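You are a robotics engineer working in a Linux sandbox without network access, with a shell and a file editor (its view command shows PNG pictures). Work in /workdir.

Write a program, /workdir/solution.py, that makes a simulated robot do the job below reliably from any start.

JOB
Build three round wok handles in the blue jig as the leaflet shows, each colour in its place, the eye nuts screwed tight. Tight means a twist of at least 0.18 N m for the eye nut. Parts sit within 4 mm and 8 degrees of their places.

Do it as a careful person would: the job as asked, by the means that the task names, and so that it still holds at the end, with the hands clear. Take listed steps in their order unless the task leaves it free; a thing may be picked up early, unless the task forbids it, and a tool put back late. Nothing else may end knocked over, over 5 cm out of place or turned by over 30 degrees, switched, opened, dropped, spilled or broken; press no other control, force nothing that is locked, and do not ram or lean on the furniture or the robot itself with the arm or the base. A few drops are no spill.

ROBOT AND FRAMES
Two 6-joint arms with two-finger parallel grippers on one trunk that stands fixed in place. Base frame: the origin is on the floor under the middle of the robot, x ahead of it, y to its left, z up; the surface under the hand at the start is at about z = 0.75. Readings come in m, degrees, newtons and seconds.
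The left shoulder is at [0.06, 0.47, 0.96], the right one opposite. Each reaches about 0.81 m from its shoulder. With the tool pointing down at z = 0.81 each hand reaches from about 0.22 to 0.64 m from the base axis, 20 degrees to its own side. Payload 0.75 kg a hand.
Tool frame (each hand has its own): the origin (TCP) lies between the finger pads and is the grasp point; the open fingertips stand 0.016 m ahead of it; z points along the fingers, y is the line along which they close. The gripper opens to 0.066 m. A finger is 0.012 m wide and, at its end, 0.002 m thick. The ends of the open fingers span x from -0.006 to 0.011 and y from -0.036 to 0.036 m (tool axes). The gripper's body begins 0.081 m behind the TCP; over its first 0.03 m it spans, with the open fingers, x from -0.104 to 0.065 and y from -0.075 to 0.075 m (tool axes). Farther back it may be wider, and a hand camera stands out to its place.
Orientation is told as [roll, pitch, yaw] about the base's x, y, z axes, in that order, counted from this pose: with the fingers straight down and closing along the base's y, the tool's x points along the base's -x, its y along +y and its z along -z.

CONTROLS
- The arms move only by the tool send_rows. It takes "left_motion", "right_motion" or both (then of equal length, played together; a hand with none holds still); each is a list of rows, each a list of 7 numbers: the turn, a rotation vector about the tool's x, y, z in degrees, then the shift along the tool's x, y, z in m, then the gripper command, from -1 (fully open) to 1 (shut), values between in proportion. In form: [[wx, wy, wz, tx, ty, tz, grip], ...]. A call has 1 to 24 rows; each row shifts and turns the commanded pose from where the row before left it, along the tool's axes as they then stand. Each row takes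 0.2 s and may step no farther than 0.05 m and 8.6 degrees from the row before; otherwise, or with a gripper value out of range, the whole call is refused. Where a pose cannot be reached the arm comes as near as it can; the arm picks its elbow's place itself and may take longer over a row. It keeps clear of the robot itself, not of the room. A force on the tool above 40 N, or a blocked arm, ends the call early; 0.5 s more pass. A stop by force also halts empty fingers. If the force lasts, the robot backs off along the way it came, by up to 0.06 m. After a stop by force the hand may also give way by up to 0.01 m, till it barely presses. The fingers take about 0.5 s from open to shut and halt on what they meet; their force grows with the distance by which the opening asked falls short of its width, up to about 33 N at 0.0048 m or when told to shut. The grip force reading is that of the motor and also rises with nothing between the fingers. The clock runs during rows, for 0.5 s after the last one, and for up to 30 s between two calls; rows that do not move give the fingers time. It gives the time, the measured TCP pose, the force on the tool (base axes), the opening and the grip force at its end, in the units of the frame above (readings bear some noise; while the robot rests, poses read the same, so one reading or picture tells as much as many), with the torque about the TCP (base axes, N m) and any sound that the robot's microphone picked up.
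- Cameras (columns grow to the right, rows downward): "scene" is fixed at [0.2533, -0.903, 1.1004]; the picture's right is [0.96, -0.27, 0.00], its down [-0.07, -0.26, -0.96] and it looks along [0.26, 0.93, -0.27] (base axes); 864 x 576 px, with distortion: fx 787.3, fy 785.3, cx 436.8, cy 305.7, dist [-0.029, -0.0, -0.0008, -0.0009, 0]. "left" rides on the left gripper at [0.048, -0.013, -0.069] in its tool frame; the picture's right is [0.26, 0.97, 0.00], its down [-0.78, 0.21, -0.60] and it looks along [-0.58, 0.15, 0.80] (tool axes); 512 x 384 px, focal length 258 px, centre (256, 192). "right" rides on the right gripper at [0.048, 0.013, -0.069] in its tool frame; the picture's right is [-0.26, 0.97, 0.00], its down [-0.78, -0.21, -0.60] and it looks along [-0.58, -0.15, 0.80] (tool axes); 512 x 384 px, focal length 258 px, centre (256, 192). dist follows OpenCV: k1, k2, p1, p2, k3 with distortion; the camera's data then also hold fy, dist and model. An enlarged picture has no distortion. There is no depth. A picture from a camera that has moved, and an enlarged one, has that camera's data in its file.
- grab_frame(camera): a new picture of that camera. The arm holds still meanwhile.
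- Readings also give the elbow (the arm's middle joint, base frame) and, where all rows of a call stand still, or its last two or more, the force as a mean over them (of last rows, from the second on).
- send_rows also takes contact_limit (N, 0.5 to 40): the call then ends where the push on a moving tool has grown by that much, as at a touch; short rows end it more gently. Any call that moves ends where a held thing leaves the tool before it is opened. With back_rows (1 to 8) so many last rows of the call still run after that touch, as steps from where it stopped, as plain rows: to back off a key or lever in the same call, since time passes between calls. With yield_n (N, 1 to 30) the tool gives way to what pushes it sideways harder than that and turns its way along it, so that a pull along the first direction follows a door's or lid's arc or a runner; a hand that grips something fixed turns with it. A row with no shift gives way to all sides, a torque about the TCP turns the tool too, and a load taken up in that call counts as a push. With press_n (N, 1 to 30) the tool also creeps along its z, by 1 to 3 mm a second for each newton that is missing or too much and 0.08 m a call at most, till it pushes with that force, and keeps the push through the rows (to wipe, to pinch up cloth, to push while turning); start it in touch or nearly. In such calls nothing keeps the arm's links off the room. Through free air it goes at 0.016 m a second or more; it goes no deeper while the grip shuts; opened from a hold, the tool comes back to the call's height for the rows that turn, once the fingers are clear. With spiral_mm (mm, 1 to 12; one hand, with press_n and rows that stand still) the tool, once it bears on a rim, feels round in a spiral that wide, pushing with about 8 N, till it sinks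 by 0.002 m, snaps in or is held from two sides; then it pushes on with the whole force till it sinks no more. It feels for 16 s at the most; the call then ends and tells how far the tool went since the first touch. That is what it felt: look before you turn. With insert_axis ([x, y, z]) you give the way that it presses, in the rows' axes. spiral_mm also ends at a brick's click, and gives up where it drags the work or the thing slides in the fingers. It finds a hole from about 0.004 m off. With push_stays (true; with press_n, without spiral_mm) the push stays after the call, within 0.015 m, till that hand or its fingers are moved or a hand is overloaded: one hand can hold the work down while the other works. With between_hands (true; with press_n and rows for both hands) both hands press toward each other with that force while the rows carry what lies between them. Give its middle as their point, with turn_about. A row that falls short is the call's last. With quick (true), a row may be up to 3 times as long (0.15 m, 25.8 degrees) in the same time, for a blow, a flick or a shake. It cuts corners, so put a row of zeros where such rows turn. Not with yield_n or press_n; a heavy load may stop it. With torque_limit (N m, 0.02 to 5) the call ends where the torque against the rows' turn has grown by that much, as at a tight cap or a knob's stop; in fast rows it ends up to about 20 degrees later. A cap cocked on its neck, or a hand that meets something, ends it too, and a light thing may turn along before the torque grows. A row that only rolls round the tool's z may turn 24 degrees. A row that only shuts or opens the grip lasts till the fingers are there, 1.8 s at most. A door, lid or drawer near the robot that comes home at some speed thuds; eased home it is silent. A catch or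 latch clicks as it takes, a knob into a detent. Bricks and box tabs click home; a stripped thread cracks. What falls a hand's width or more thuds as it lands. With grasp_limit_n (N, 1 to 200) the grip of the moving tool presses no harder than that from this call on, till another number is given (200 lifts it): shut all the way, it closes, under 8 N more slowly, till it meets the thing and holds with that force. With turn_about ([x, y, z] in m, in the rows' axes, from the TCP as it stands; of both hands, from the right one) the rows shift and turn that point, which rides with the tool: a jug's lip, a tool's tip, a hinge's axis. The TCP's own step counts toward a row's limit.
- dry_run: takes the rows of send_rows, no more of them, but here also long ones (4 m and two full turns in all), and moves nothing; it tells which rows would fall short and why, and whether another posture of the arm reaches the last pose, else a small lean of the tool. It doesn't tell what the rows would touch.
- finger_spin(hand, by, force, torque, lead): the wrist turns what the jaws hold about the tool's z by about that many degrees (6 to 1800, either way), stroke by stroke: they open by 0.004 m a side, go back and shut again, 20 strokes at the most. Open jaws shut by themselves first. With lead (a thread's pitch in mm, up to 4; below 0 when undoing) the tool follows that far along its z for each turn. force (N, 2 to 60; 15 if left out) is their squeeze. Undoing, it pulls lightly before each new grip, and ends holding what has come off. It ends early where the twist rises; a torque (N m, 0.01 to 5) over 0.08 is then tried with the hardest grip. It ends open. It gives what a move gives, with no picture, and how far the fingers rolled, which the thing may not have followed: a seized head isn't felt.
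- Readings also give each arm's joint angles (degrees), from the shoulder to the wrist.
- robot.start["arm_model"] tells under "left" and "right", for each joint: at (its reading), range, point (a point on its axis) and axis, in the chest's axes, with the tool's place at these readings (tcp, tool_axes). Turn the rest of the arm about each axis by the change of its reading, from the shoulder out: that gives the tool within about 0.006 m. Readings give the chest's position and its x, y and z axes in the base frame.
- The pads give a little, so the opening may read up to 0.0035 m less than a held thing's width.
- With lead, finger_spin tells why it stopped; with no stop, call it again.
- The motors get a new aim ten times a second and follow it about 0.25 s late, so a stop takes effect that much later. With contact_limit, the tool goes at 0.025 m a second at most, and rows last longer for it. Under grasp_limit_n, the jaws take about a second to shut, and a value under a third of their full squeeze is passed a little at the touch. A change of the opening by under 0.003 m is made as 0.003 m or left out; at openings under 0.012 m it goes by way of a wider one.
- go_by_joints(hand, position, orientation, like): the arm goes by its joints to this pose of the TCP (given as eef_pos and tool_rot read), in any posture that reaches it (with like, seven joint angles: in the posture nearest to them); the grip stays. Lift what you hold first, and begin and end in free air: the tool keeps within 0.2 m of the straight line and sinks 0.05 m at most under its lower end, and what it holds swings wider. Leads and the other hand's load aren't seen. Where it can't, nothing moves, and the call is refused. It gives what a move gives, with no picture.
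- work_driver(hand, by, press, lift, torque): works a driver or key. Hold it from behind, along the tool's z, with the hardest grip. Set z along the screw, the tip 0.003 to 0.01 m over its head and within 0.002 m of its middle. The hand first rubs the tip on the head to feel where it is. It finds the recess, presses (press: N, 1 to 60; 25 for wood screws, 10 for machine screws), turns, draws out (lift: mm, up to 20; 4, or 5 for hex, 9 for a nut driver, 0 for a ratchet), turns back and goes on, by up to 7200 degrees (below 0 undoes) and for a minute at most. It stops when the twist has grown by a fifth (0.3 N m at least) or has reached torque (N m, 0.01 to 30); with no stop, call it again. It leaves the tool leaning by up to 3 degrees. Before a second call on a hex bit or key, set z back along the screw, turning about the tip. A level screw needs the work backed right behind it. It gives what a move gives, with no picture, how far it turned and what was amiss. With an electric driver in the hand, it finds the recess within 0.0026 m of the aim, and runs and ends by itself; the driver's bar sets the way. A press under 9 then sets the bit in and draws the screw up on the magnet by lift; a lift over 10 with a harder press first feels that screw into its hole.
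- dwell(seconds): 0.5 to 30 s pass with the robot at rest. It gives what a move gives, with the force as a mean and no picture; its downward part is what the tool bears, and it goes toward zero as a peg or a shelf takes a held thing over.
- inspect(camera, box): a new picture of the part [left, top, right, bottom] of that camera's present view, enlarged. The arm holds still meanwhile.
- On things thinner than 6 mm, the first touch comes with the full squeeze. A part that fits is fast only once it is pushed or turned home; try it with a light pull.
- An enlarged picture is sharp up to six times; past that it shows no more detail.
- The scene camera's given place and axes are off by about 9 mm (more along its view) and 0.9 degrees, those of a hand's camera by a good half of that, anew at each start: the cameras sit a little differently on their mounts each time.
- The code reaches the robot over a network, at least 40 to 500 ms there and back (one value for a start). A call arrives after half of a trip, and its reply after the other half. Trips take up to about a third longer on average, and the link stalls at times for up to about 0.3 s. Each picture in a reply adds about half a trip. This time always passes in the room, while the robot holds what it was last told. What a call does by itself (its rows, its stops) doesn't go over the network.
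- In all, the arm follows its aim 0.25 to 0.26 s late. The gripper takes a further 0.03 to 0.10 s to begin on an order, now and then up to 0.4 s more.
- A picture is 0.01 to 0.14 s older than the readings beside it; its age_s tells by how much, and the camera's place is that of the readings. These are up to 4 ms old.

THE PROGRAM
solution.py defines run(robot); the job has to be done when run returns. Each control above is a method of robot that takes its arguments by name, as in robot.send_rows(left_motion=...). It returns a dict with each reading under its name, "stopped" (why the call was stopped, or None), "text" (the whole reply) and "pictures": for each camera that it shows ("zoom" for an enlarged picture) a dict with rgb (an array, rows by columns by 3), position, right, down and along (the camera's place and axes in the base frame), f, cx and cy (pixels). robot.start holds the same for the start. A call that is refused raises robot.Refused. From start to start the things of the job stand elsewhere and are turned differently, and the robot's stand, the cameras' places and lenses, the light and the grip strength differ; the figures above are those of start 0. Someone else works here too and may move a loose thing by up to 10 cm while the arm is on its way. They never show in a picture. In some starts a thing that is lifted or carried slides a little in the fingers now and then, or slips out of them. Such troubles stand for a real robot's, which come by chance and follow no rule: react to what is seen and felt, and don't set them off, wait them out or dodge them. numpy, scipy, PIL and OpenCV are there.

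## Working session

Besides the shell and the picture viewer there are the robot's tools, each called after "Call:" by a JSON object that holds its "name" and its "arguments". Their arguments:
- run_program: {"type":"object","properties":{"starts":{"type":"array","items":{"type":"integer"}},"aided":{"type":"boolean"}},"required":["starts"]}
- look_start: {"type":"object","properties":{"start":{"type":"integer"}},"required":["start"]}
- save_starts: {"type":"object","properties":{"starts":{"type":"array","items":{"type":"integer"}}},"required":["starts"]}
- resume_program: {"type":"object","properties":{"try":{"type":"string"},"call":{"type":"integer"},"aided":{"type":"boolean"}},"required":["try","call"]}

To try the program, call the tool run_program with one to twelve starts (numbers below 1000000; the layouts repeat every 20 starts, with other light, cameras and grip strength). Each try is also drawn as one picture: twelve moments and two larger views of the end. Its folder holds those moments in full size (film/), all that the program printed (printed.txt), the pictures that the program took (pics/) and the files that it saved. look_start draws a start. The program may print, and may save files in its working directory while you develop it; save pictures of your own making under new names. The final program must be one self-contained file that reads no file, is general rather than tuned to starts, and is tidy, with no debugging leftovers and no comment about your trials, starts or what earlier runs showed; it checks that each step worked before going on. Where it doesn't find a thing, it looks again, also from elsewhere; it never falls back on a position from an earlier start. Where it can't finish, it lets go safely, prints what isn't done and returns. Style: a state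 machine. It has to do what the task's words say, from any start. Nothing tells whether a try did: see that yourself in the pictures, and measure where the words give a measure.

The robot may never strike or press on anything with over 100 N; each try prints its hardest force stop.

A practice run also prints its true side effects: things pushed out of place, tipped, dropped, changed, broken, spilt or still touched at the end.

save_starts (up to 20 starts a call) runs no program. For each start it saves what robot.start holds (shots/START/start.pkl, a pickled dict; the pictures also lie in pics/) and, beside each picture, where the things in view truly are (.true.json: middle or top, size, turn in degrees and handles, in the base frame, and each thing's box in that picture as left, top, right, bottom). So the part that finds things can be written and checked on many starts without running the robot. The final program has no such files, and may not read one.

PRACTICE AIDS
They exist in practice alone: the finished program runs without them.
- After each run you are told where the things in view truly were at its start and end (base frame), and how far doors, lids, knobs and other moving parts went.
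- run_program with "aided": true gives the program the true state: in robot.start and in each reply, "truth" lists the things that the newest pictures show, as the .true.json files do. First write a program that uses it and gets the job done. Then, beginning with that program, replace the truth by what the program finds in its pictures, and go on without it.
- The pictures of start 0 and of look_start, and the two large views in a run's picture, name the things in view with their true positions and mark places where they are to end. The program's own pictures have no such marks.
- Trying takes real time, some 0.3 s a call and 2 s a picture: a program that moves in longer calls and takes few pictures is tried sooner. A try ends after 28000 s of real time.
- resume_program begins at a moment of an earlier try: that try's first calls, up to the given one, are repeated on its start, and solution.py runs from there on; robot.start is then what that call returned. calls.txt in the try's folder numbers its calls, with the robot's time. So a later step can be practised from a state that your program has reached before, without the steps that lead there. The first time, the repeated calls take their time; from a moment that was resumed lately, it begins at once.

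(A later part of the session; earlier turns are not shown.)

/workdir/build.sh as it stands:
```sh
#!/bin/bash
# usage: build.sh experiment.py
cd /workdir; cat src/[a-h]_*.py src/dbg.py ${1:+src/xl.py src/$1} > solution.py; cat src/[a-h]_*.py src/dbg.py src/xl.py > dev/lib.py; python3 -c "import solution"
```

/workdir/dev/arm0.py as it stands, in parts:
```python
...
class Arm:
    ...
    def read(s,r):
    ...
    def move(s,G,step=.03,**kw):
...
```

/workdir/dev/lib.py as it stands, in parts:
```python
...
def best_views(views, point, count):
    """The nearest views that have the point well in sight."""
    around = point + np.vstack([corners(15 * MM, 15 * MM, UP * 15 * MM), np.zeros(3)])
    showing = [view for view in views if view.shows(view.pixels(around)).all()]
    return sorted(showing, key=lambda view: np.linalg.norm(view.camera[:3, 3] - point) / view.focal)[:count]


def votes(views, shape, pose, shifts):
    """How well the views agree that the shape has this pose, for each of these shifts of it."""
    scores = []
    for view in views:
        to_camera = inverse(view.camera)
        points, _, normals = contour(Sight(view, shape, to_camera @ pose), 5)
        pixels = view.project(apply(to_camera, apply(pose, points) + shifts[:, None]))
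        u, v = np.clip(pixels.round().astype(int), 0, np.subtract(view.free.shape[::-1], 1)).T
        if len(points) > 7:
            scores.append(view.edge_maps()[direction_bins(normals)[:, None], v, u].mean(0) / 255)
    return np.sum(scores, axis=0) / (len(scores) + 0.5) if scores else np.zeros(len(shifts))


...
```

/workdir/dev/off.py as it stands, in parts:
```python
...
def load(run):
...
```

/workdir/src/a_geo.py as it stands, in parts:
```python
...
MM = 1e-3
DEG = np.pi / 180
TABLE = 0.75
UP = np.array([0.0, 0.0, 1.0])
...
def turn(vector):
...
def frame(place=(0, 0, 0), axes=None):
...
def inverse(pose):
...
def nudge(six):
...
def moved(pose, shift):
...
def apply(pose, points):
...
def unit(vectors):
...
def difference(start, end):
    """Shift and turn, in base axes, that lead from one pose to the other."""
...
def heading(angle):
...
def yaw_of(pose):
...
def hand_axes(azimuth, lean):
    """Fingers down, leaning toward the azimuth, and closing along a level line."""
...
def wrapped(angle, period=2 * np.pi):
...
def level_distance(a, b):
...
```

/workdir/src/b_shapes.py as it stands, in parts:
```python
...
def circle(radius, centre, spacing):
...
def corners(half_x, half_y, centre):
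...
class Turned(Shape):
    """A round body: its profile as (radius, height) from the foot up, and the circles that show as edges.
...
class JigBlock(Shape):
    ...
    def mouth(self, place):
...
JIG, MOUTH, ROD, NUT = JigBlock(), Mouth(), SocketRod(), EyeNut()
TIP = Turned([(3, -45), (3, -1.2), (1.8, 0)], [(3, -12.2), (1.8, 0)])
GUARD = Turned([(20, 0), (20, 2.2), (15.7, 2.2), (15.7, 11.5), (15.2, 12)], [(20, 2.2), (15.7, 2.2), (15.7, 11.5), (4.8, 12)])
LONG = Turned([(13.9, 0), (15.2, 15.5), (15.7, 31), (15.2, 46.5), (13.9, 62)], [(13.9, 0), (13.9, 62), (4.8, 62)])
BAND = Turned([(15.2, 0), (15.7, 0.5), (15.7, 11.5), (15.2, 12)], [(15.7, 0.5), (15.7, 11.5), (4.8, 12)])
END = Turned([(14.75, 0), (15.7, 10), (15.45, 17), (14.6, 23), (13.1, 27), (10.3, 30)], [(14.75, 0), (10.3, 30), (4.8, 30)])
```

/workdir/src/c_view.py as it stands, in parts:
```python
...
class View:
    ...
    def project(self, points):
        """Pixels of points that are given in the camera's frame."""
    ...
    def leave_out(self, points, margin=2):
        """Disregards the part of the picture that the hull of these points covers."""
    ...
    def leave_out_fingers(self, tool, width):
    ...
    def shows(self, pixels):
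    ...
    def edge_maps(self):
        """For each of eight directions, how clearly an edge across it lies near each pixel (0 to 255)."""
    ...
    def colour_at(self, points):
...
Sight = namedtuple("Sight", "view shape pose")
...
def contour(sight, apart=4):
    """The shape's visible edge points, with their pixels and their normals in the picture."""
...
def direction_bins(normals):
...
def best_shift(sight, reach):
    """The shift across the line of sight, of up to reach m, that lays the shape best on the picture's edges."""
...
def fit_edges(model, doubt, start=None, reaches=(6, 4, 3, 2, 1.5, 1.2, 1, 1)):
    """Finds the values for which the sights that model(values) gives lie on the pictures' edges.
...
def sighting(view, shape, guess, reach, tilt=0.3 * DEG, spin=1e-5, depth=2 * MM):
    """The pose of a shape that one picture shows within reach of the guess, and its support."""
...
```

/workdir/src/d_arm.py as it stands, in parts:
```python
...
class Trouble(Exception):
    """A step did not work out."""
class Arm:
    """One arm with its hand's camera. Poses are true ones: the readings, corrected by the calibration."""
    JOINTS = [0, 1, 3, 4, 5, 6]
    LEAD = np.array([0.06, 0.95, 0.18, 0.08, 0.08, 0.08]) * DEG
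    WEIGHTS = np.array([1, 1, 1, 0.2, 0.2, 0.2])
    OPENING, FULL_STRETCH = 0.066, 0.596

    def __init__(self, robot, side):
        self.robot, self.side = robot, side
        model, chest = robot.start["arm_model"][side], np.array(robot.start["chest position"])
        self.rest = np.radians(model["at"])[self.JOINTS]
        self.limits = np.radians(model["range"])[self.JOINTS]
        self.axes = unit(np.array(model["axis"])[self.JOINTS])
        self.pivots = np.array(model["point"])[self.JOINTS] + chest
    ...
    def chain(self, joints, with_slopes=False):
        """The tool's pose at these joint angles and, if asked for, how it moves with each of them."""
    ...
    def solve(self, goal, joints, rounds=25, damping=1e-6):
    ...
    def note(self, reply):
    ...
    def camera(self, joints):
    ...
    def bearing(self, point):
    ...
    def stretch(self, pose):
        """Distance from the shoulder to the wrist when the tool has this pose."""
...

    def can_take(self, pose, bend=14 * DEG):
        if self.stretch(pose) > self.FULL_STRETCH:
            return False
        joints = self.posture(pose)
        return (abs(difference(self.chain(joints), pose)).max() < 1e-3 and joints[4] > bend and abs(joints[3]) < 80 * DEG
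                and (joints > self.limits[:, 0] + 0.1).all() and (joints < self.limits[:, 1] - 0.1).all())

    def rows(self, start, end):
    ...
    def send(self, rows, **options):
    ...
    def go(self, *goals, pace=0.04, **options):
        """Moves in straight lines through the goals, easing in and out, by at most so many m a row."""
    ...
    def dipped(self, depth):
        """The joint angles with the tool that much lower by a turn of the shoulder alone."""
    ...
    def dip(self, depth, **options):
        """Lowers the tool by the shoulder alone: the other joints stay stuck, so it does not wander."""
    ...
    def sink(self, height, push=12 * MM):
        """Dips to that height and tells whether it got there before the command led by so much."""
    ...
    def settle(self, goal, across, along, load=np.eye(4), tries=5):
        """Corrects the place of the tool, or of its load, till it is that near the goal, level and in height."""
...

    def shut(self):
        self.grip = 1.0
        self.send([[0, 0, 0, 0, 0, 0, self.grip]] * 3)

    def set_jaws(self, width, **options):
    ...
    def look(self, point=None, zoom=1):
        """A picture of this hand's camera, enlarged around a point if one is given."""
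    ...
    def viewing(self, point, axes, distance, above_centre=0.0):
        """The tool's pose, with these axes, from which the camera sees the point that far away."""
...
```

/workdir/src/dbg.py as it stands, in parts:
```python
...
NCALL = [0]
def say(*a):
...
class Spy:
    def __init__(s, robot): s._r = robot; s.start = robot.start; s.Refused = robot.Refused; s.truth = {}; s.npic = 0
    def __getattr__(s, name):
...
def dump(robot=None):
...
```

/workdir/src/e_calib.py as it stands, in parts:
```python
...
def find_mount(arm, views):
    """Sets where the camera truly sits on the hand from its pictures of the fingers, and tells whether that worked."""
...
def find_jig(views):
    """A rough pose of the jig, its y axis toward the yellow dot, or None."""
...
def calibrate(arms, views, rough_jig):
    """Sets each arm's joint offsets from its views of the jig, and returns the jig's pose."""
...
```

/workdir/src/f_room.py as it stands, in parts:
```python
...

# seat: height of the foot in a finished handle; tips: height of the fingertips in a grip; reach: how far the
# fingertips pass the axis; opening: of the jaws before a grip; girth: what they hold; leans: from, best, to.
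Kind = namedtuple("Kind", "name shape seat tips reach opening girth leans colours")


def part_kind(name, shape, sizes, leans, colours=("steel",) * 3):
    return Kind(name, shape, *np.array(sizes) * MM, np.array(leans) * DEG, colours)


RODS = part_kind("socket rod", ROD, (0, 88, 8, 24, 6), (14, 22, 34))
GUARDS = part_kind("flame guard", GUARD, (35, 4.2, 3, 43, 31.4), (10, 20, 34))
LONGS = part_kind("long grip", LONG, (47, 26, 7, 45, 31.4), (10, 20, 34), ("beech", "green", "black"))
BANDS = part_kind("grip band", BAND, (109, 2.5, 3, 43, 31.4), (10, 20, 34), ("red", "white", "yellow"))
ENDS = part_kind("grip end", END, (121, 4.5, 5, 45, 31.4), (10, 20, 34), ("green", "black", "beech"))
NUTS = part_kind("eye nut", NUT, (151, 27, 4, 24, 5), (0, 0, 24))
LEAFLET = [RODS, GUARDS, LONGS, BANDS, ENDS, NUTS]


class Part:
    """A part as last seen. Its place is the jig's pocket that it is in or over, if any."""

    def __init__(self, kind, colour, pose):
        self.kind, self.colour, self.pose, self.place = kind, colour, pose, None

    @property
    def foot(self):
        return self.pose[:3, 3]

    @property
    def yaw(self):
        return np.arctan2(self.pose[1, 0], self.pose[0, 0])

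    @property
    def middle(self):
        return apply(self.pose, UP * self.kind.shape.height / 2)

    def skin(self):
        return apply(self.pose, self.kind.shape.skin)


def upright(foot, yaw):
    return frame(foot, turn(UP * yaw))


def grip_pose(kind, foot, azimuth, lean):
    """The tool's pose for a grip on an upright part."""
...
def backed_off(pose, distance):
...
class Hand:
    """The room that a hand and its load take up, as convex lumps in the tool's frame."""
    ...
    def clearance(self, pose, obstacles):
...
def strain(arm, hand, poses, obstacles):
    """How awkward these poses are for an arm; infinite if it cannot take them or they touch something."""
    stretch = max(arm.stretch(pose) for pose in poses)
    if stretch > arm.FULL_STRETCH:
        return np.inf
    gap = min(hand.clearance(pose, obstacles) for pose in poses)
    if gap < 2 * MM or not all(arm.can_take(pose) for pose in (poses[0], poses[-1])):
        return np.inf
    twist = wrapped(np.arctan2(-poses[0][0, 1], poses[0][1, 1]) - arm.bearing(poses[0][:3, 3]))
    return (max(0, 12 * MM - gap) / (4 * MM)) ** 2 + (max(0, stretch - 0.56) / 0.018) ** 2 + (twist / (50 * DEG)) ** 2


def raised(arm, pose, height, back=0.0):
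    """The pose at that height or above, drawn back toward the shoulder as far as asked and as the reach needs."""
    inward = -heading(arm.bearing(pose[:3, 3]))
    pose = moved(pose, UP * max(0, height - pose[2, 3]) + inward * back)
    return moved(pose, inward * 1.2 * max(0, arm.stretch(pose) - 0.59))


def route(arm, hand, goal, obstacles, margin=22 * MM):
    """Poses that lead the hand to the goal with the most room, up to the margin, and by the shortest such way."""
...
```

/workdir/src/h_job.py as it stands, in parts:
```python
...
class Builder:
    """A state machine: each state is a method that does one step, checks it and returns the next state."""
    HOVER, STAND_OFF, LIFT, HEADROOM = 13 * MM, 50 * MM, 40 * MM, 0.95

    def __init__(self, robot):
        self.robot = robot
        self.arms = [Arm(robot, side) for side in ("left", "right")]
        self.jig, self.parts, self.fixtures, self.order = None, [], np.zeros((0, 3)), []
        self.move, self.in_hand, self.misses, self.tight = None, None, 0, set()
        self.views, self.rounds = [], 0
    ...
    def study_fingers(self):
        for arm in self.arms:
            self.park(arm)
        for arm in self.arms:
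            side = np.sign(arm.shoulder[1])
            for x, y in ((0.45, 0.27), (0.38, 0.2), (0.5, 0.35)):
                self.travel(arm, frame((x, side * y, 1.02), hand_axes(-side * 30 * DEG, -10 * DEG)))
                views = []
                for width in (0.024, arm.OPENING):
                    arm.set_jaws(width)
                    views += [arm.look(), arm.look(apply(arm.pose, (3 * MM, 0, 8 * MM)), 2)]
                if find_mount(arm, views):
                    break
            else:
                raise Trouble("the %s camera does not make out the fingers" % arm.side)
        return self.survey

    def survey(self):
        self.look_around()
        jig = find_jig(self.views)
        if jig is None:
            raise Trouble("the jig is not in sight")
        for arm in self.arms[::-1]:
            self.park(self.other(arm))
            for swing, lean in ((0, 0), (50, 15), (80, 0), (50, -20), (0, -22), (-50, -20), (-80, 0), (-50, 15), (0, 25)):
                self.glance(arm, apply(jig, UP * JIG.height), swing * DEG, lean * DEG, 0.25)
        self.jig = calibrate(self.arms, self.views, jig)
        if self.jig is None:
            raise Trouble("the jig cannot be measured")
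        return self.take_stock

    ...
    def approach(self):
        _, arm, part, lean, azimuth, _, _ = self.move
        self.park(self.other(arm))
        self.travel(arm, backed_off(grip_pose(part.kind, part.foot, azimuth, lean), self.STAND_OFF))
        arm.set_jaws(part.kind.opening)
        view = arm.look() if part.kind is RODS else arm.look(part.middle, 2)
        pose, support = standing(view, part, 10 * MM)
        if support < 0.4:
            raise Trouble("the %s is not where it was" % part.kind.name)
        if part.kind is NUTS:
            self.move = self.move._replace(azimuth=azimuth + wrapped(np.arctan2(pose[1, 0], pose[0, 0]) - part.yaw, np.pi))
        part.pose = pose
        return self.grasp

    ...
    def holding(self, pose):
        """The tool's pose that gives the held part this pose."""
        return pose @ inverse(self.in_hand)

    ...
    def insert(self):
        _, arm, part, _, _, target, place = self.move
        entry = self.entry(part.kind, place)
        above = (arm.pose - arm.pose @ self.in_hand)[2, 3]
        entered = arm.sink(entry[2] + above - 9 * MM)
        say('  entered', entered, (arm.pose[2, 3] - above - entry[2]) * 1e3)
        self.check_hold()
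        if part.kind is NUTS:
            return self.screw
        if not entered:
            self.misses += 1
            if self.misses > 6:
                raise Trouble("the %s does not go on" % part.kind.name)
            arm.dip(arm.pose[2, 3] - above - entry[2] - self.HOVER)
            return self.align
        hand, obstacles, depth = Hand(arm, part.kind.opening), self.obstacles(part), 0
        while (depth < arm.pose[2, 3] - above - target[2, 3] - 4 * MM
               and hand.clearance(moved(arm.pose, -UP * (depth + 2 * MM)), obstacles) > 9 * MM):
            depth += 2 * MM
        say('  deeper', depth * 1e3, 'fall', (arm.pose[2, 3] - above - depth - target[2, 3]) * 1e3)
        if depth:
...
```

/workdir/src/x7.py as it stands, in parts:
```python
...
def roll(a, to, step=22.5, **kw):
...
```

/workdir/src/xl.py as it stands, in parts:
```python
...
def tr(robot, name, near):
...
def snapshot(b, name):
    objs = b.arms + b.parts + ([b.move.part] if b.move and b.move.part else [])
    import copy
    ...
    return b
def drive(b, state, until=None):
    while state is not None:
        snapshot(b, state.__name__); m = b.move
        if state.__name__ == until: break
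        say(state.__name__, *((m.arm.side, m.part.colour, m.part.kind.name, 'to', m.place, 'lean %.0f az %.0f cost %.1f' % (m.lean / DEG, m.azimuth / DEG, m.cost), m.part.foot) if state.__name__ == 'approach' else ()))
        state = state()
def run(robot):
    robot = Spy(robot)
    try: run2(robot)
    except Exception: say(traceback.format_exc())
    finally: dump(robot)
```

```bash
cd /workdir && python3 -c "
import pickle,numpy as np
s=pickle.load(open('shots/3/start.pkl','rb')); print(s['arm_model']['left']['range'], s['arm_model']['right']['range'],s['arm_model']['left']['point'])"; for r in 016 017; do echo == $r; cut -c1-170 runs/${r}_start3/out.txt | awk 'NR%2==1' | head -42; done; cat > dev/t18.py <<'E'
from off import *
log,arms,run=load('016')
for l in log[:400]:
    if l['kind']=='call' and l['name']=='send_rows' and l['n']%1==0 and l['n']>325: print(l['n'],{k:(len(v),np.round(v[0],3).tolist()) if 'motion' in k else v for k,v in l['kw'].items()})
E
cd dev; python3 t18.py | head -30
```

```text
[[-175.0, 175.0], [-104.0, 70.0], [0.0, 0.0], [2.0, 178.0], [-175.0, 175.0], [-105.0, 126.0], [-175.0, 175.0]] [[-175.0, 175.0], [-104.0, 70.0], [0.0, 0.0], [2.0, 178.0], [-175.0, 175.0], [-105.0, 126.0], [-175.0, 175.0]] [[0.06, 0.47, -0.0481], [0.06, 0.47, 0.0], [0.06, 0.47, 0.0], [0.1235, 0.3596, 0.2781], [0.2227, 0.1872, 0.299], [0.2723, 0.101, 0.3095], [0.2715, 0.1021, 0.2048]]
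== 016
[267] back roll -1.0 tcp [-1.61 -1.85 40.43] w 0.0503 0.1 Mz -0.01 [([0.498, -0.03, 0.933], -135.0, 0, [0.913, 0.953])] ([0.498, -0.03, 0.836], -90.0, 0)
[273] turned roll 164.7 tcp [ 1.1  -0.03 32.61] w 0.003 8.0 Mz -0.05 [([0.503, -0.025, 0.933], 61.0, 2, [0.912, 0.954])] ([0.5, -0.028, 0.837], -92.0, 2)
[276] shut roll -16.8 tcp [ 1.01  1.53 31.74] w 0.0025 10.4 Mz 0.03 [([0.499, -0.029, 0.933], 61.0, 1, [0.912, 0.953])] ([0.499, -0.029, 0.836], -91.0, 1)
[280] back roll -20.1 tcp [ 1.93  0.75 31.56] w 0.0505 0.0 Mz -0.01 [([0.498, -0.03, 0.932], -115.0, 0, [0.912, 0.952])] ([0.498, -0.03, 0.836], -90.0, 0)
[285] turned roll 158.8 tcp [ 1.59 -0.37 33.28] w 0.003 9.0 Mz -0.05 [([0.502, -0.026, 0.934], 67.0, 2, [0.914, 0.955])] ([0.5, -0.028, 0.839], -92.0, 2)
[289] shut roll -24.5 tcp [ 0.06  1.11 35.63] w 0.0043 10.6 Mz 0.03 [([0.499, -0.03, 0.932], 68.0, 0, [0.911, 0.952])] ([0.498, -0.03, 0.836], -91.0, 0)
[293] back roll -26.1 tcp [-0.06  0.38 34.43] w 0.05 0.0 Mz 0.03 [([0.498, -0.03, 0.931], -109.0, 0, [0.911, 0.951])] ([0.498, -0.03, 0.836], -92.0, 0)
[297] turned roll 152.0 tcp [-0.25 -0.59 29.18] w 0.003 8.8 Mz -0.12 [([0.5, -0.026, 0.931], 74.0, 2, [0.91, 0.951])] ([0.499, -0.028, 0.836], -92.0, 2)
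[304] shut roll -30.8 tcp [ 0.7   0.41 32.21] w 0.0032 6.4 Mz 0.06 [([0.5, -0.03, 0.931], 75.0, 0, [0.91, 0.951])] ([0.499, -0.03, 0.836], -92.0, 1)
[308] back roll -34.2 tcp [ 1.13 -0.02 35.62] w 0.0495 0.0 Mz 0.01 [([0.498, -0.03, 0.93], -101.0, 0, [0.91, 0.95])] ([0.498, -0.03, 0.836], -92.0, 0)
[312] turned roll 143.7 tcp [ 0.17 -1.19 28.73] w 0.0035 4.2 Mz -0.07 [([0.5, -0.026, 0.93], 83.0, 1, [0.909, 0.95])] ([0.499, -0.028, 0.836], -92.0, 1)
[316] shut roll -40.9 tcp [-0.33  0.79 31.66] w 0.0035 7.0 Mz 0.03 [([0.499, -0.03, 0.93], 86.0, 0, [0.909, 0.95])] ([0.499, -0.029, 0.836], -90.0, 0)
[320] back roll -43.7 tcp [ 1.32  0.51 33.17] w 0.0498 0.1 Mz -0.01 [([0.498, -0.03, 0.929], -91.0, 0, [0.909, 0.949])] ([0.498, -0.03, 0.836], -91.0, 0)
[324] turned roll 133.7 tcp [-1.12 -1.02 25.66] w 0.0075 2.4 Mz -0.05 [([0.499, -0.03, 0.929], 90.0, 1, [0.908, 0.949])] ([0.499, -0.03, 0.836], -93.0, 1)
[327] shut roll -45.5 tcp [ 0.01  0.92 30.28] w 0.0035 7.2 Mz -0.01 [([0.499, -0.029, 0.929], 91.0, 1, [0.908, 0.949])] ([0.499, -0.03, 0.836], -92.0, 1)
[331] back roll -49.3 tcp [-0.55 -0.08 31.76] w 0.0498 0.1 Mz -0.00 [([0.498, -0.03, 0.928], -86.0, 0, [0.908, 0.948])] ([0.498, -0.03, 0.836], -92.0, 0)
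[335] turned roll 128.6 tcp [ 1.63 -1.34 26.85] w 0.004 6.3 Mz -0.07 [([0.5, -0.026, 0.928], 100.0, 1, [0.907, 0.949])] ([0.499, -0.028, 0.836], -92.0, 1)
[340] shut roll -55.9 tcp [ 0.9   0.91 27.53] w 0.004 3.5 Mz 0.04 [([0.5, -0.029, 0.928], 102.0, 1, [0.907, 0.948])] ([0.499, -0.03, 0.836], -91.0, 1)
[344] back roll -59.1 tcp [ 0.52 -0.74 27.47] w 0.05 0.0 Mz 0.02 [([0.498, -0.03, 0.927], -76.0, 0, [0.907, 0.947])] ([0.498, -0.03, 0.836], -92.0, 0)
[346] STOP send_rows stopped in row 8 (right hand): the held thing left the tool; the commanded pose is now the measured one
== 017
[345] shut roll -59.6 tcp [ 0.14 -0.36 27.82] w 0.003 32.7 Mz 0.05 [([0.5, -0.031, 0.927], -76.0, 1, [0.907, 0.948])] ([0.499, -0.031, 0.836], -89.0, 1)
[347] turned roll -36.3 tcp [-0.1  -1.12 28.33] w 0.0027 33.0 Mz -0.08 [([0.499, -0.032, 0.928], -100.0, 1, [0.907, 0.948])] ([0.498, -0.031, 0.836], -93.0, 1)
[349] turned roll -12.6 tcp [ 0.48 -1.29 27.8 ] w 0.0025 32.4 Mz -0.14 [([0.499, -0.032, 0.928], -123.0, 1, [0.907, 0.948])] ([0.498, -0.031, 0.836], -93.0, 1)
[352] turned roll -2.7 tcp [ 0.3  -1.26 27.55] w 0.0025 32.1 Mz -0.17 [([0.498, -0.032, 0.927], -132.0, 1, [0.907, 0.948])] ([0.498, -0.031, 0.836], -93.0, 1)
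[354] turned roll 7.2 tcp [-0.15 -0.7  27.61] w 0.0025 32.5 Mz -0.22 [([0.498, -0.031, 0.928], -142.0, 0, [0.907, 0.948])] ([0.498, -0.03, 0.836], -94.0, 0)
[357] turned roll 17.2 tcp [ 0.53  0.13 27.44] w 0.0025 32.2 Mz -0.28 [([0.498, -0.03, 0.927], -151.0, 0, [0.907, 0.948])] ([0.498, -0.03, 0.836], -94.0, 0)
[359] turned roll 26.7 tcp [ 0.73 -0.26 27.32] w 0.0025 32.9 Mz -0.46 [([0.499, -0.03, 0.927], -160.0, 0, [0.907, 0.948])] ([0.498, -0.03, 0.836], -94.0, 0)
[361] turned roll 35.9 tcp [ 1.17  0.04 27.11] w 0.0027 33.0 Mz -0.58 [([0.499, -0.03, 0.927], -169.0, 0, [0.907, 0.948])] ([0.498, -0.03, 0.836], -94.0, 0)
[364] turned roll 45.4 tcp [ 0.9  -1.09 26.95] w 0.0035 33.1 Mz -0.69 [([0.498, -0.031, 0.927], -176.0, 0, [0.907, 0.947])] ([0.498, -0.03, 0.836], -95.0, 0)
[366] turned roll 55.5 tcp [ 1.31 -0.89 26.74] w 0.0045 32.1 Mz -0.70 [([0.498, -0.03, 0.927], 178.0, 0, [0.907, 0.947])] ([0.498, -0.03, 0.836], -95.0, 0)
[369] turned roll 65.8 tcp [ 1.74 -1.02 26.65] w 0.007 32.5 Mz -0.72 [([0.498, -0.03, 0.927], 176.0, 0, [0.907, 0.947])] ([0.498, -0.03, 0.836], -95.0, 0)
[371] turned roll 75.2 tcp [ 1.84 -1.54 26.72] w 0.0085 32.9 Mz -0.80 [([0.497, -0.029, 0.927], 174.0, 0, [0.907, 0.948])] ([0.498, -0.03, 0.836], -95.0, 0)
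[373] turned roll 85.9 tcp [ 4.88 -2.24 26.64] w 0.0083 33.2 Mz -0.55 [([0.496, -0.028, 0.927], 173.0, 1, [0.907, 0.948])] ([0.497, -0.029, 0.836], -94.0, 1)
[376] turned roll 96.8 tcp [ 5.67 -3.41 26.36] w 0.0083 33.5 Mz -0.43 [([0.496, -0.027, 0.927], 173.0, 1, [0.907, 0.948])] ([0.497, -0.029, 0.836], -94.0, 1)
[378] turned roll 106.6 tcp [ 5.79 -2.49 26.06] w 0.008 32.7 Mz -0.41 [([0.495, -0.024, 0.927], 174.0, 2, [0.906, 0.948])] ([0.497, -0.027, 0.836], -93.0, 2)
[381] turned roll 117.6 tcp [ 3.84 -1.94 26.83] w 0.0065 33.4 Mz -0.13 [([0.492, -0.021, 0.927], 176.0, 4, [0.906, 0.948])] ([0.496, -0.026, 0.836], -91.0, 4)Traceback (most recent call last):
  File "/workdir/dev/t18.py", line 2, in <module>
    log,arms,run=load('016')
                 ~~~~^^^^^^^
  File "/workdir/dev/off.py", line 8, in load
    run=glob.glob(f'/workdir/runs/{run}*')[0]; D=pickle.load(open(run+'/log.pkl','rb')); r=Fake(D['start']); arms=[Arm(r,s) for s in ('left','right')]
                                                                                                                   ~~~^^^^^
  File "/workdir/dev/lib.py", line 458, in __init__
    self.told_mount = inverse(self.rest_pose) @ self.told_camera(robot.start["pictures"][side])
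                                                                 ~~~~~~~~~~~~~~~~~~~~~~~^^^^^^
KeyError: 'left'
```

```bash
cd /workdir && cp -r src src_bak1 && cat > src/g_find.py <<'E'
# ---------------------------------------------------------------- finding the parts

TILE, GRID = 40 * MM, 2.5 * MM
# How much lighter, redder and bluer than the table the top of a part looks.
TINTS = {"steel": (0.25, -0.14, 0.28), "chrome": (0, 0, 0), "white": (0.55, -0.14, 0.28), "black": (-0.65, -0.1, 0.28),
         "red": (-0.42, 1.2, 0.33), "yellow": (-0.06, 0, -1.2), "green": (-0.36, -0.85, -0.03), "beech": (0.18, 0.05, -0.17)}


def best_views(views, point, count):
    """The nearest views that have the point well in sight."""
    around = point + np.vstack([corners(15 * MM, 15 * MM, UP * 15 * MM), np.zeros(3)])
    showing = [view for view in views if view.shows(view.pixels(around)).all()]
    return sorted(showing, key=lambda view: np.linalg.norm(view.camera[:3, 3] - point) / view.focal)[:count]


def votes(views, shape, pose, shifts):
    """How well the views agree that the shape has this pose, for each of these shifts of it."""
    scores = []
    for view in views:
        to_camera = inverse(view.camera)
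        points, _, normals = contour(Sight(view, shape, to_camera @ pose), 5)
        pixels = view.project(apply(to_camera, apply(pose, points) + shifts[:, None]))
        u, v = np.clip(pixels.round().astype(int), 0, np.subtract(view.free.shape[::-1], 1)).T
        if len(points) > 7:
            scores.append(view.edge_maps()[direction_bins(normals)[:, None], v, u].mean(0) / 255)
    return np.sum(scores, axis=0) / (len(scores) + 0.5) if scores else np.zeros(len(shifts))


def likely_poses(views, shape, stances, tiles):
    """The poses that the pictures' edges suggest for a shape that rests in one of these stances, the best first."""
    steps = np.arange(-TILE / 2, TILE / 2, GRID) + GRID / 2
    shifts, found = np.array(list(product(steps, steps, [0]))), []
    for tile in tiles:
        near = best_views(views, tile, 4)
        scores = np.array([votes(near, shape, moved(stance, tile), shifts) for stance in stances])
        stance, shift = np.unravel_index(scores.argmax(), scores.shape)
        if scores.max() > 0.4:
            found.append((scores.max(), moved(stances[stance], tile + shifts[shift])))
    poses = [pose for _, pose in sorted(found, key=lambda entry: -entry[0])]
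    return [pose for k, pose in enumerate(poses) if all(level_distance(pose[:3, 3], p[:3, 3]) > 0.02 for p in poses[:k])]


def standing(view, shape, guess, reach):
    """Where one picture shows a shape that stands near the guess, and the support for that."""
    pose, support = sighting(view, shape, guess, reach, spin=10 * DEG if shape.period else 1e-5)
    ray = apply(pose, UP * min(shape.height, 0.06) / 2) - view.camera[:3, 3]
    return upright(pose[:3, 3] + ray * (guess[2, 3] - pose[2, 3]) / ray[2], yaw_of(pose)), support


def colour_mismatch(view, part, pose):
    """Near 0 if the picture shows the part's colour at this pose, and 1 or more if it shows another."""
    own = view.colour_at(apply(pose, circle(8.5 * MM, UP * part.kind.shape.height, 2 * MM)[0]))
    around = view.colour_at(np.vstack([circle(radius, (*pose[:2, 3], TABLE), 5 * MM)[0] for radius in (0.03, 0.045, 0.06)]))
    red, green, blue = np.log(own / around)
    tint = np.array(TINTS[part.colour])
    mismatch = np.linalg.norm(tint - ((red + green + blue) / 3, red - green, blue - green)) / (0.2 + 0.3 * np.linalg.norm(tint))
    return 0 if part.kind is RODS or np.isnan(mismatch) else mismatch


def examine(views, shape, guess):
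    """The pose and support that these views together give to a shape that stands near the guess."""
    poses, supports = zip(*[standing(view, shape, guess, 3 * MM) for view in views])
    step = np.average([difference(guess, pose) for pose in poses], axis=0, weights=np.square(supports) + 1e-9)
    return frame(guess[:3, 3] + step[:3], turn(step[3:]) @ guess[:3, :3]), np.sum(supports) / (len(views) + 0.3)


def find_parts(views, parts, tiles):
    """Gives a pose to each of the parts that has none yet and that the views show on these tiles of the table."""
    options = []
    for kind in LEAFLET:
        missing = [part for part in parts if part.kind is kind and part.pose is None]
        yaws = np.arange(0, np.pi, np.pi / 6) if kind is NUTS else [0]
        stances = [upright(UP * RACK_FLOOR * (kind is RODS), yaw) for yaw in yaws]
        for guess in likely_poses(views, kind.shape, stances, tiles)[:20] if missing else ():
            if near := best_views(views, guess[:3, 3], 5):
                pose, support = examine(near, kind.shape, guess)
                options += [(support - 0.1 * np.median([colour_mismatch(view, part, pose) for view in near]) ** 2, part, pose)
                            for part in missing]
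    for merit, part, pose in sorted(options, key=lambda option: -option[0]):
        taken = [other.foot for other in parts if other.pose is not None]
        if merit > part.kind.plain and part.pose is None and all(level_distance(foot, pose[:3, 3]) > 0.025 for foot in taken):
            part.pose = pose
            say('  found', part, part.foot, '%.0f %.2f' % (part.yaw / DEG, merit))


def in_fingers(view, shape, guess):
    """The pose in the tool's frame of a held shape, which may have slid or swung from the guess, and its support."""
    to_camera, best = inverse(view.arm.mount), (guess, 0)
    doubt = [3 * MM, 0.5 * MM, 3 * MM, 1 * DEG, 4 * DEG, 1 * DEG, 2 * DEG if shape.period else 1e-5]
    for swing, reach in [(0, 3 * MM)] + [(angle * DEG, 14 * MM) for angle in (0, 10, -10, 20, -20, 32, -32)]:
        start = frame((0, 0, 8 * MM), turn((0, swing, 0))) @ moved(guess, (0, 0, -8 * MM))
        start = moved(start, view.arm.mount[:3, :3] @ best_shift(Sight(view, shape, to_camera @ start), reach) * (1, 0, 1))

        def pose(values):
            return nudge(values) @ start @ frame(axes=turn(UP * values[6]))

        fit = fit_edges(lambda values: [Sight(view, shape, to_camera @ pose(values))], doubt, reaches=(5, 4, 3, 2, 1.5, 1.2, 1))
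        if fit.support[0] > best[1] * 1.1:
            best = pose(fit.values), fit.support[0]
        if best[1] > 0.65:
            break
    return best


E
python3 - <<'E'
s=open('/workdir/src/f_room.py').read()
a=s.index('# seat: height'); b=s.index('def upright(')
s=s[:a]+'''# seat: height of the foot in a finished handle; tips: height of the fingertips in a grip; reach: how far the
# fingertips pass the axis; opening: of the jaws before a grip; girth: what they hold; leans: from, best, to;
# plain: the least support that makes a sighting plain; colours: by place in the jig, from the yellow dot on.
Kind = namedtuple("Kind", "name shape seat tips reach opening girth leans plain colours")


def part_kind(name, shape, sizes, leans, plain, colours):
    return Kind(name, shape, *np.array(sizes) * MM, np.array(leans) * DEG, plain, colours)


RODS = part_kind("socket rod", ROD, (0, 88, 8, 24, 6), (14, 24, 46), 0.47, ("steel",) * 3)
GUARDS = part_kind("flame guard", GUARD, (35, 4.2, 3, 43, 31.4), (10, 22, 46), 0.48, ("steel",) * 3)
LONGS = part_kind("long grip", LONG, (47, 26, 7, 45, 31.4), (10, 22, 54), 0.42, ("beech", "green", "black"))
BANDS = part_kind("grip band", BAND, (109, 2.5, 3, 43, 31.4), (10, 22, 46), 0.46, ("red", "white", "yellow"))
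ENDS = part_kind("grip end", END, (121, 4.5, 5, 45, 31.4), (10, 22, 46), 0.38, ("green", "black", "beech"))
NUTS = part_kind("eye nut", NUT, (151, 18.5, 6.4, 30, 5), (8, 12, 24), 0.37, ("chrome",) * 3)
LEAFLET = [RODS, GUARDS, LONGS, BANDS, ENDS, NUTS]
RACK_FLOOR = 4 * MM


class Part:
    """A part as last seen; it has no pose while it is missing. Its place is the jig's pocket that it is in or over, if any."""

    def __init__(self, kind, colour, pose=None):
        self.kind, self.colour, self.pose, self.place = kind, colour, pose, None

    def __str__(self):
        return "%s %s" % (self.colour, self.kind.name)

    @property
    def foot(self):
        return self.pose[:3, 3]

    @property
    def yaw(self):
        return yaw_of(self.pose)

    @property
    def middle(self):
        return apply(self.pose, UP * min(self.kind.shape.height, 0.06) / 2)

    def skin(self):
        return apply(self.pose, self.kind.shape.skin)


'''+s[b:]
s=s.replace("(max(0, stretch - 0.56) / 0.018) ** 2","(max(0, stretch - 0.55) / 0.012) ** 2").replace("max(0, arm.stretch(pose) - 0.59))","max(0, arm.stretch(pose) - 0.57))")
open('/workdir/src/f_room.py','w').write(s)
s=open('/workdir/src/d_arm.py').read()
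s=s.replace("OPENING, FULL_STRETCH = 0.066, 0.596","OPENING, EASY_STRETCH, FULL_STRETCH = 0.066, 0.568, 0.585")
s=s.replace('''    def can_take(self, pose, bend=14 * DEG):
        if self.stretch(pose) > self.FULL_STRETCH:''','''    def can_take(self, pose, bend=14 * DEG, stretch=FULL_STRETCH):
        if self.stretch(pose) > stretch:''')
s=s.replace('''    def shut(self):''','''    def roll(self, angle, **options):
        """Turns the tool about its own axis by the last joint alone."""
        count = int(abs(angle) / (22 * DEG)) + 1
        return self.send([[0, 0, angle / DEG / count, 0, 0, 0, self.grip]] * count, **options)

    def rolled(self, pose):
        """How far the tool is turned about its own axis from that pose: from a quarter turn back to three forward."""
        return wrapped(yaw_of(inverse(pose) @ self.pose) - np.pi / 2) + np.pi / 2

    def twist(self):
        """The torque that the tool exerts about its own axis."""
        return -self.pose[:3, 2] @ self.reply[self.side + "_moment"]

    def lean_down(self, depth):
        """Lets the command lead downward by that depth beyond the shoulder's friction, or not at all."""
        lead = self.dipped(depth) - self.joints
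        lead += np.sign(lead) * self.LEAD
        self.send(self.rows(self.chain(self.joints + self.lead), self.chain(self.joints + lead)))
        self.lead = lead

    def shut(self):''')
open('/workdir/src/d_arm.py','w').write(s)
s=open('/workdir/src/b_shapes.py').read()
s=s.replace('''GUARD = Turned(''','''GUARD = Turned(''')
open('/workdir/src/b_shapes.py','w').write(s)
E
cat > src/h_bench.py <<'E'
# ---------------------------------------------------------------- the bench

# One carry of a part: with which arm and grip, to which pose, and to which of the jig's places (None: the table).
Move = namedtuple("Move", "cost arm part lean azimuth target place")
NO_MOVE = Move(np.inf, *[None] * 6)


class Bench:
    """What is known of the jig, the parts and the hands, and the ways to move and look among them."""
    HOVER, STAND_OFF, LIFT, HEADROOM = 13 * MM, 50 * MM, 40 * MM, 0.95

    def __init__(self, robot):
        self.robot = robot
        self.arms = [Arm(robot, side) for side in ("left", "right")]
        self.parts = [Part(kind, colour) for kind in LEAFLET for colour in kind.colours]
        self.jig, self.fixtures, self.views, self.rounds = None, np.zeros((0, 3)), [], 0
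        self.move, self.in_hand = NO_MOVE, None

    # ---- where things are

    def other(self, arm):
        return self.arms[arm is self.arms[0]]

    def nearest(self, point):
        return min(self.arms, key=lambda arm: level_distance(arm.shoulder, point))

    def seat(self, kind, place):
        return moved(self.jig @ frame(JIG.mouth(place)), UP * (JIG.floor - JIG.height + kind.seat))

    def entry(self, kind, place):
        """Where the foot of a part meets the pocket or the rod's tip."""
        return apply(self.jig, JIG.mouth(place)) if kind is RODS else apply(self.seat(RODS, place), UP * ROD.height)

    def seated(self, kind, place):
        return next((part for part in self.parts if part.kind is kind and part.place == place), None)

    def missing(self):
        return [part for part in self.parts if part.pose is None]

    def obstacles(self, but=None):
        return np.vstack([self.fixtures] + [part.skin() for part in self.parts if part is not but and part.pose is not None])

    def hand(self, arm):
        loaded = self.in_hand is not None and arm is self.move.arm
        return Hand(arm, arm.width, apply(self.in_hand, self.move.part.kind.shape.skin[::3]) if loaded else None)

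    def surroundings(self, arm):
        other = self.other(arm)
        return np.vstack([self.obstacles(None if self.in_hand is None else self.move.part), self.hand(other).skin(other.pose)])

    def tiles(self, middle, reach):
        """The middles of the table's tiles that are within reach of a point and of an arm, and not under the jig."""
        tiles = np.array(list(product(np.arange(0.26, 0.8, TILE), np.arange(-0.6, 0.5, TILE), [TABLE])))
        under_jig = (abs(apply(inverse(self.jig), tiles)[:, :2]) < (JIG.half_x - TILE / 3, JIG.half_y - TILE / 3)).all(1)
        reachable = np.min([level_distance(tiles, arm.shoulder) for arm in self.arms], axis=0) < 0.76
        return tiles[reachable & ~under_jig & (level_distance(tiles, middle) < reach)]

    # ---- getting about

    def check_hold(self):
        if self.in_hand is not None:
            arm, part = self.move.arm, self.move.part
            part.pose = arm.pose @ self.in_hand
            if not part.kind.girth - min(5 * MM, 0.7 * part.kind.girth) < arm.width < part.kind.girth + 3 * MM:
                self.in_hand = None
                raise Trouble("the %s is not in the fingers" % part)

    def travel(self, arm, goal):
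        """Takes a hand to the goal around everything else. The joints' friction can feign a push, so a stop is tried again."""
        for pace in (0.04, 0.02, 0.01):
            step = abs(difference(arm.pose, goal))
            if step[:3].max() < 0.015 and step[3:].max() < 5 * DEG:
                return
            stopped = arm.go(*route(arm, self.hand(arm), goal, self.surroundings(arm)), pace=pace)
            self.check_hold()
            if not stopped:
                return
        raise Trouble("the %s arm is stopped on its way" % arm.side)

    def park(self, arm):
        side = np.sign(arm.shoulder[1])
        self.travel(arm, frame((0.33, side * 0.33, 1.03), hand_axes(-side * 25 * DEG, 0)))

    def watch(self, arm, point, slant, choice=0):
        """Brings a hand to where its camera has a close view of the point, across that of the other hand."""
        hand, obstacles, options = Hand(arm, arm.OPENING), self.surroundings(arm), {}
        across = unit((point - self.other(arm).camera(self.other(arm).joints)[:3, 3]) * (1, 1, 0))
        for swing, lean, distance in product(np.arange(-45, 46, 15) * DEG, slant + np.array([0, 7, 14]) * DEG, (0.24, 0.28, 0.32, 0.38)):
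            pose = arm.viewing(point, hand_axes(arm.bearing(point) + swing, lean), distance, -6 * DEG)
            sight = unit((point - (pose @ arm.mount)[:3, 3]) * (1, 1, 0))
            cost = 0.6 * abs(swing) + abs(lean - slant) + 4 * distance + 1.5 * (sight @ across) ** 2
            if (cost < options.get(swing, [np.inf])[0] and hand.clearance(pose, obstacles) > 25 * MM
                    and arm.can_take(pose, stretch=arm.EASY_STRETCH)):
                options[swing] = cost, pose
        if not options:
            raise Trouble("the %s hand finds no place to look from" % arm.side)
        arm.set_jaws(arm.OPENING)
        self.travel(arm, sorted(options.values(), key=lambda option: option[0])[choice % min(3, len(options))][1])

    def glance(self, arm, point, swing, lean, distance):
        """Adds a picture of the point from high above, taken from the free pose that is nearest to the one asked for."""
        hand, obstacles = Hand(arm, arm.OPENING), self.surroundings(arm)
        changes = product(np.arange(0, 0.19, 0.03), np.arange(0, 41, 5) * DEG)
        for farther, extra in sorted(changes, key=lambda change: 4 * change[0] + change[1]):
            pose = arm.viewing(point, hand_axes(arm.bearing(point) + swing, lean + extra), distance + farther, 16 * DEG)
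            if (pose[2, 3] > self.HEADROOM and hand.clearance(pose, obstacles) > 25 * MM
                    and arm.can_take(pose, 20 * DEG, arm.EASY_STRETCH)):
                arm.set_jaws(arm.OPENING)
                self.travel(arm, pose)
                self.views.append(arm.look())
                return

    def look_around(self):
        """Adds pictures of the whole bench, from other angles in each round."""
        spots = (0.34, 0.38), (0.5, 0.38), (0.66, 0.36), (0.66, 0.2), (0.5, 0.2), (0.34, 0.26), (0.34, 0.12), (0.38, 0), (0.62, 0.03)
        for arm in self.arms:
            self.park(self.other(arm))
            for k, (x, y) in enumerate(spots):
                swing = (-1) ** (k + self.rounds) * (15 + 7 * self.rounds % 20) * DEG
                self.glance(arm, np.array([x, np.sign(arm.shoulder[1]) * y - 0.06, TABLE]), swing, -10 * DEG, 0.33)
        self.rounds += 1

    # ---- choosing a move

    def best_move(self, arm, part, target, place):
        """The least awkward way for that arm to bring the part to the target."""
        kind, best = part.kind, NO_MOVE
        hand, obstacles = Hand(arm, kind.opening), self.obstacles(part)
        foot = target[:3, 3] if place is None or kind is RODS else self.entry(kind, place) - UP * 12 * MM
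        swings = np.arange(-105, 106, 15) * DEG
        azimuths = part.yaw + np.array([0, np.pi]) if kind is NUTS else arm.bearing(part.foot) + swings
        keyed = place is not None if kind is RODS else place is None and kind is NUTS

        def cost(point, azimuth, lean, rise):
            grip = grip_pose(kind, point, azimuth, lean)
            return strain(arm, hand, [grip, backed_off(grip, self.STAND_OFF / 2), moved(grip, UP * rise)], obstacles)

        for lean in np.arange(kind.leans[0], kind.leans[2] + 1e-6, 4 * DEG):
            if keyed:
                turns = yaw_of(target) - part.yaw + np.arange(0, 2 * np.pi, kind.shape.period)
                endings = [min((cost(foot, azimuth + by, lean, 35 * MM), azimuth + by) for by in turns) for azimuth in azimuths]
            else:
                lasts = arm.bearing(foot) + (swings[8:10] if kind is NUTS else swings[3:-3])
                endings = [min((cost(foot, last, lean, 25 * MM), last) for last in lasts)] * len(azimuths)
            for azimuth, (ending, last) in zip(azimuths, endings):
                total = ending + ((lean - kind.leans[1]) / (12 * DEG)) ** 2
                total += cost(part.foot, azimuth, lean, self.LIFT) if total < best.cost else 0
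                if total < best.cost:
                    best = Move(total, arm, part, lean, azimuth, upright(target[:3, 3], part.yaw + last - azimuth), place)
        return best

    def free_spots(self, part):
        """Poses on the table with room around them that both arms reach well, the best first."""
        obstacles = self.obstacles(part)
        spots = [np.array([x, y, TABLE]) for x in np.arange(0.31, 0.44, 0.02) for y in np.arange(-0.12, 0.121, 0.02)]
        spots.sort(key=lambda spot: 0.3 * max(level_distance(spot, arm.shoulder) for arm in self.arms)
                   - min(level_distance(obstacles, spot).min(), 0.075))
        return [upright(spot, np.pi / 2) for spot in spots[:6]]

    def next_move(self, part, place, spare_pockets):
        """The first move on the part's easiest way to its place: straight there, or to where the other arm takes over."""
        goal = self.seat(part.kind, place)
        best = min((self.best_move(arm, part, goal, place) for arm in self.arms), key=lambda move: move.cost)
        if part.kind is RODS:
            stations = [(self.seat(RODS, pocket), pocket) for pocket in spare_pockets]
        else:
            stations = [(spot, None) for spot in self.free_spots(part)]
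        for station in stations if best.cost > RELAY_COST else ():
            first = self.best_move(self.nearest(part.foot), part, *station)
            if first.cost + RELAY_COST < best.cost:
                pose, part.pose = part.pose, first.target
                total = first.cost + RELAY_COST + self.best_move(self.nearest(goal[:3, 3]), part, goal, place).cost
                part.pose = pose
                best = first._replace(cost=total) if total < best.cost else best
        return best


E
sed -i 's/^NO_MOVE = Move(np.inf, \*\[None\] \* 6)/NO_MOVE, RELAY_COST = Move(np.inf, *[None] * 6), 8/' src/h_bench.py
rm src/h_job.py; cat > src/i_job.py <<'E'
# ---------------------------------------------------------------- the job

class Builder(Bench):
    """A state machine: each state is a method that does one step, checks it and returns the next state."""
    TIGHT, MOST_TROUBLES = 0.42, 14

    def __init__(self, robot):
        super().__init__(robot)
        self.order, self.tight = [0, 1, 2], set()
        self.troubles, self.misses, self.strokes, self.stroke_start = 0, 0, 0, None

    def work(self, state):
        while state is not None:
            try:
                state = state()
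            except (Trouble, self.robot.Refused) as trouble:
                print("Trouble:", trouble)
                self.troubles += 1
                state = self.recover if self.troubles <= self.MOST_TROUBLES else self.finish

    # ---- getting to know the bench

    def study_fingers(self):
        for arm in self.arms:
            self.park(arm)
        for arm in self.arms:
            side = np.sign(arm.shoulder[1])
            for x, y in ((0.45, 0.27), (0.38, 0.2), (0.5, 0.35)):
                self.travel(arm, frame((x, side * y, 1.02), hand_axes(-side * 30 * DEG, -10 * DEG)))
                views = []
                for width in (0.024, arm.OPENING):
                    arm.set_jaws(width)
                    views += [arm.look(), arm.look(apply(arm.pose, (3 * MM, 0, 8 * MM)), 2)]
                if find_mount(arm, views):
                    break
            else:
                raise Trouble("the %s camera does not make out the fingers" % arm.side)
        return self.survey

    def survey(self):
        self.views = []
        self.look_around()
        jig = find_jig(self.views)
        if jig is None:
            raise Trouble("the jig is not in sight")
        for arm in self.arms[::-1]:
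            self.park(self.other(arm))
            for swing, lean in ((0, 0), (50, 15), (80, 0), (50, -20), (0, -22), (-50, -20), (-80, 0), (-50, 15), (0, 25)):
                self.glance(arm, apply(jig, UP * JIG.height), swing * DEG, lean * DEG, 0.25)
        self.jig = calibrate(self.arms, self.views, jig)
        if self.jig is None:
            raise Trouble("the jig cannot be measured")
        self.fixtures = apply(self.jig, JIG.skin())
        return self.take_stock

    def take_stock(self):
        find_parts(self.views, self.parts, self.tiles(self.jig[:3, 3], np.inf))
        if self.missing():
            raise Trouble("not in sight: " + ", ".join(map(str, self.missing())))
        if not any(part.place is not None for part in self.parts):
            rods = np.array([part.foot for part in self.parts if part.kind is RODS])
            self.fixtures = np.vstack([apply(self.jig, JIG.skin())] + [circle(0.025, foot + UP * 0.016, 8 * MM)[0] for foot in rods])
            self.order.sort(key=lambda place: -level_distance(self.entry(RODS, place), rods.mean(0)))
        return self.plan

    def plan(self):
        self.move = NO_MOVE
        kind = next((kind for kind in LEAFLET if not all(self.seated(kind, place) for place in self.order)), None)
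        if kind is None:
            return self.finish
        if self.missing():
            return self.search_everywhere
        places = [place for place in self.order if not self.seated(kind, place)]
        for place in places:
            later = self.order[self.order.index(place) + 1:] if kind is RODS else []
            spare = [pocket for pocket in later if pocket in places]
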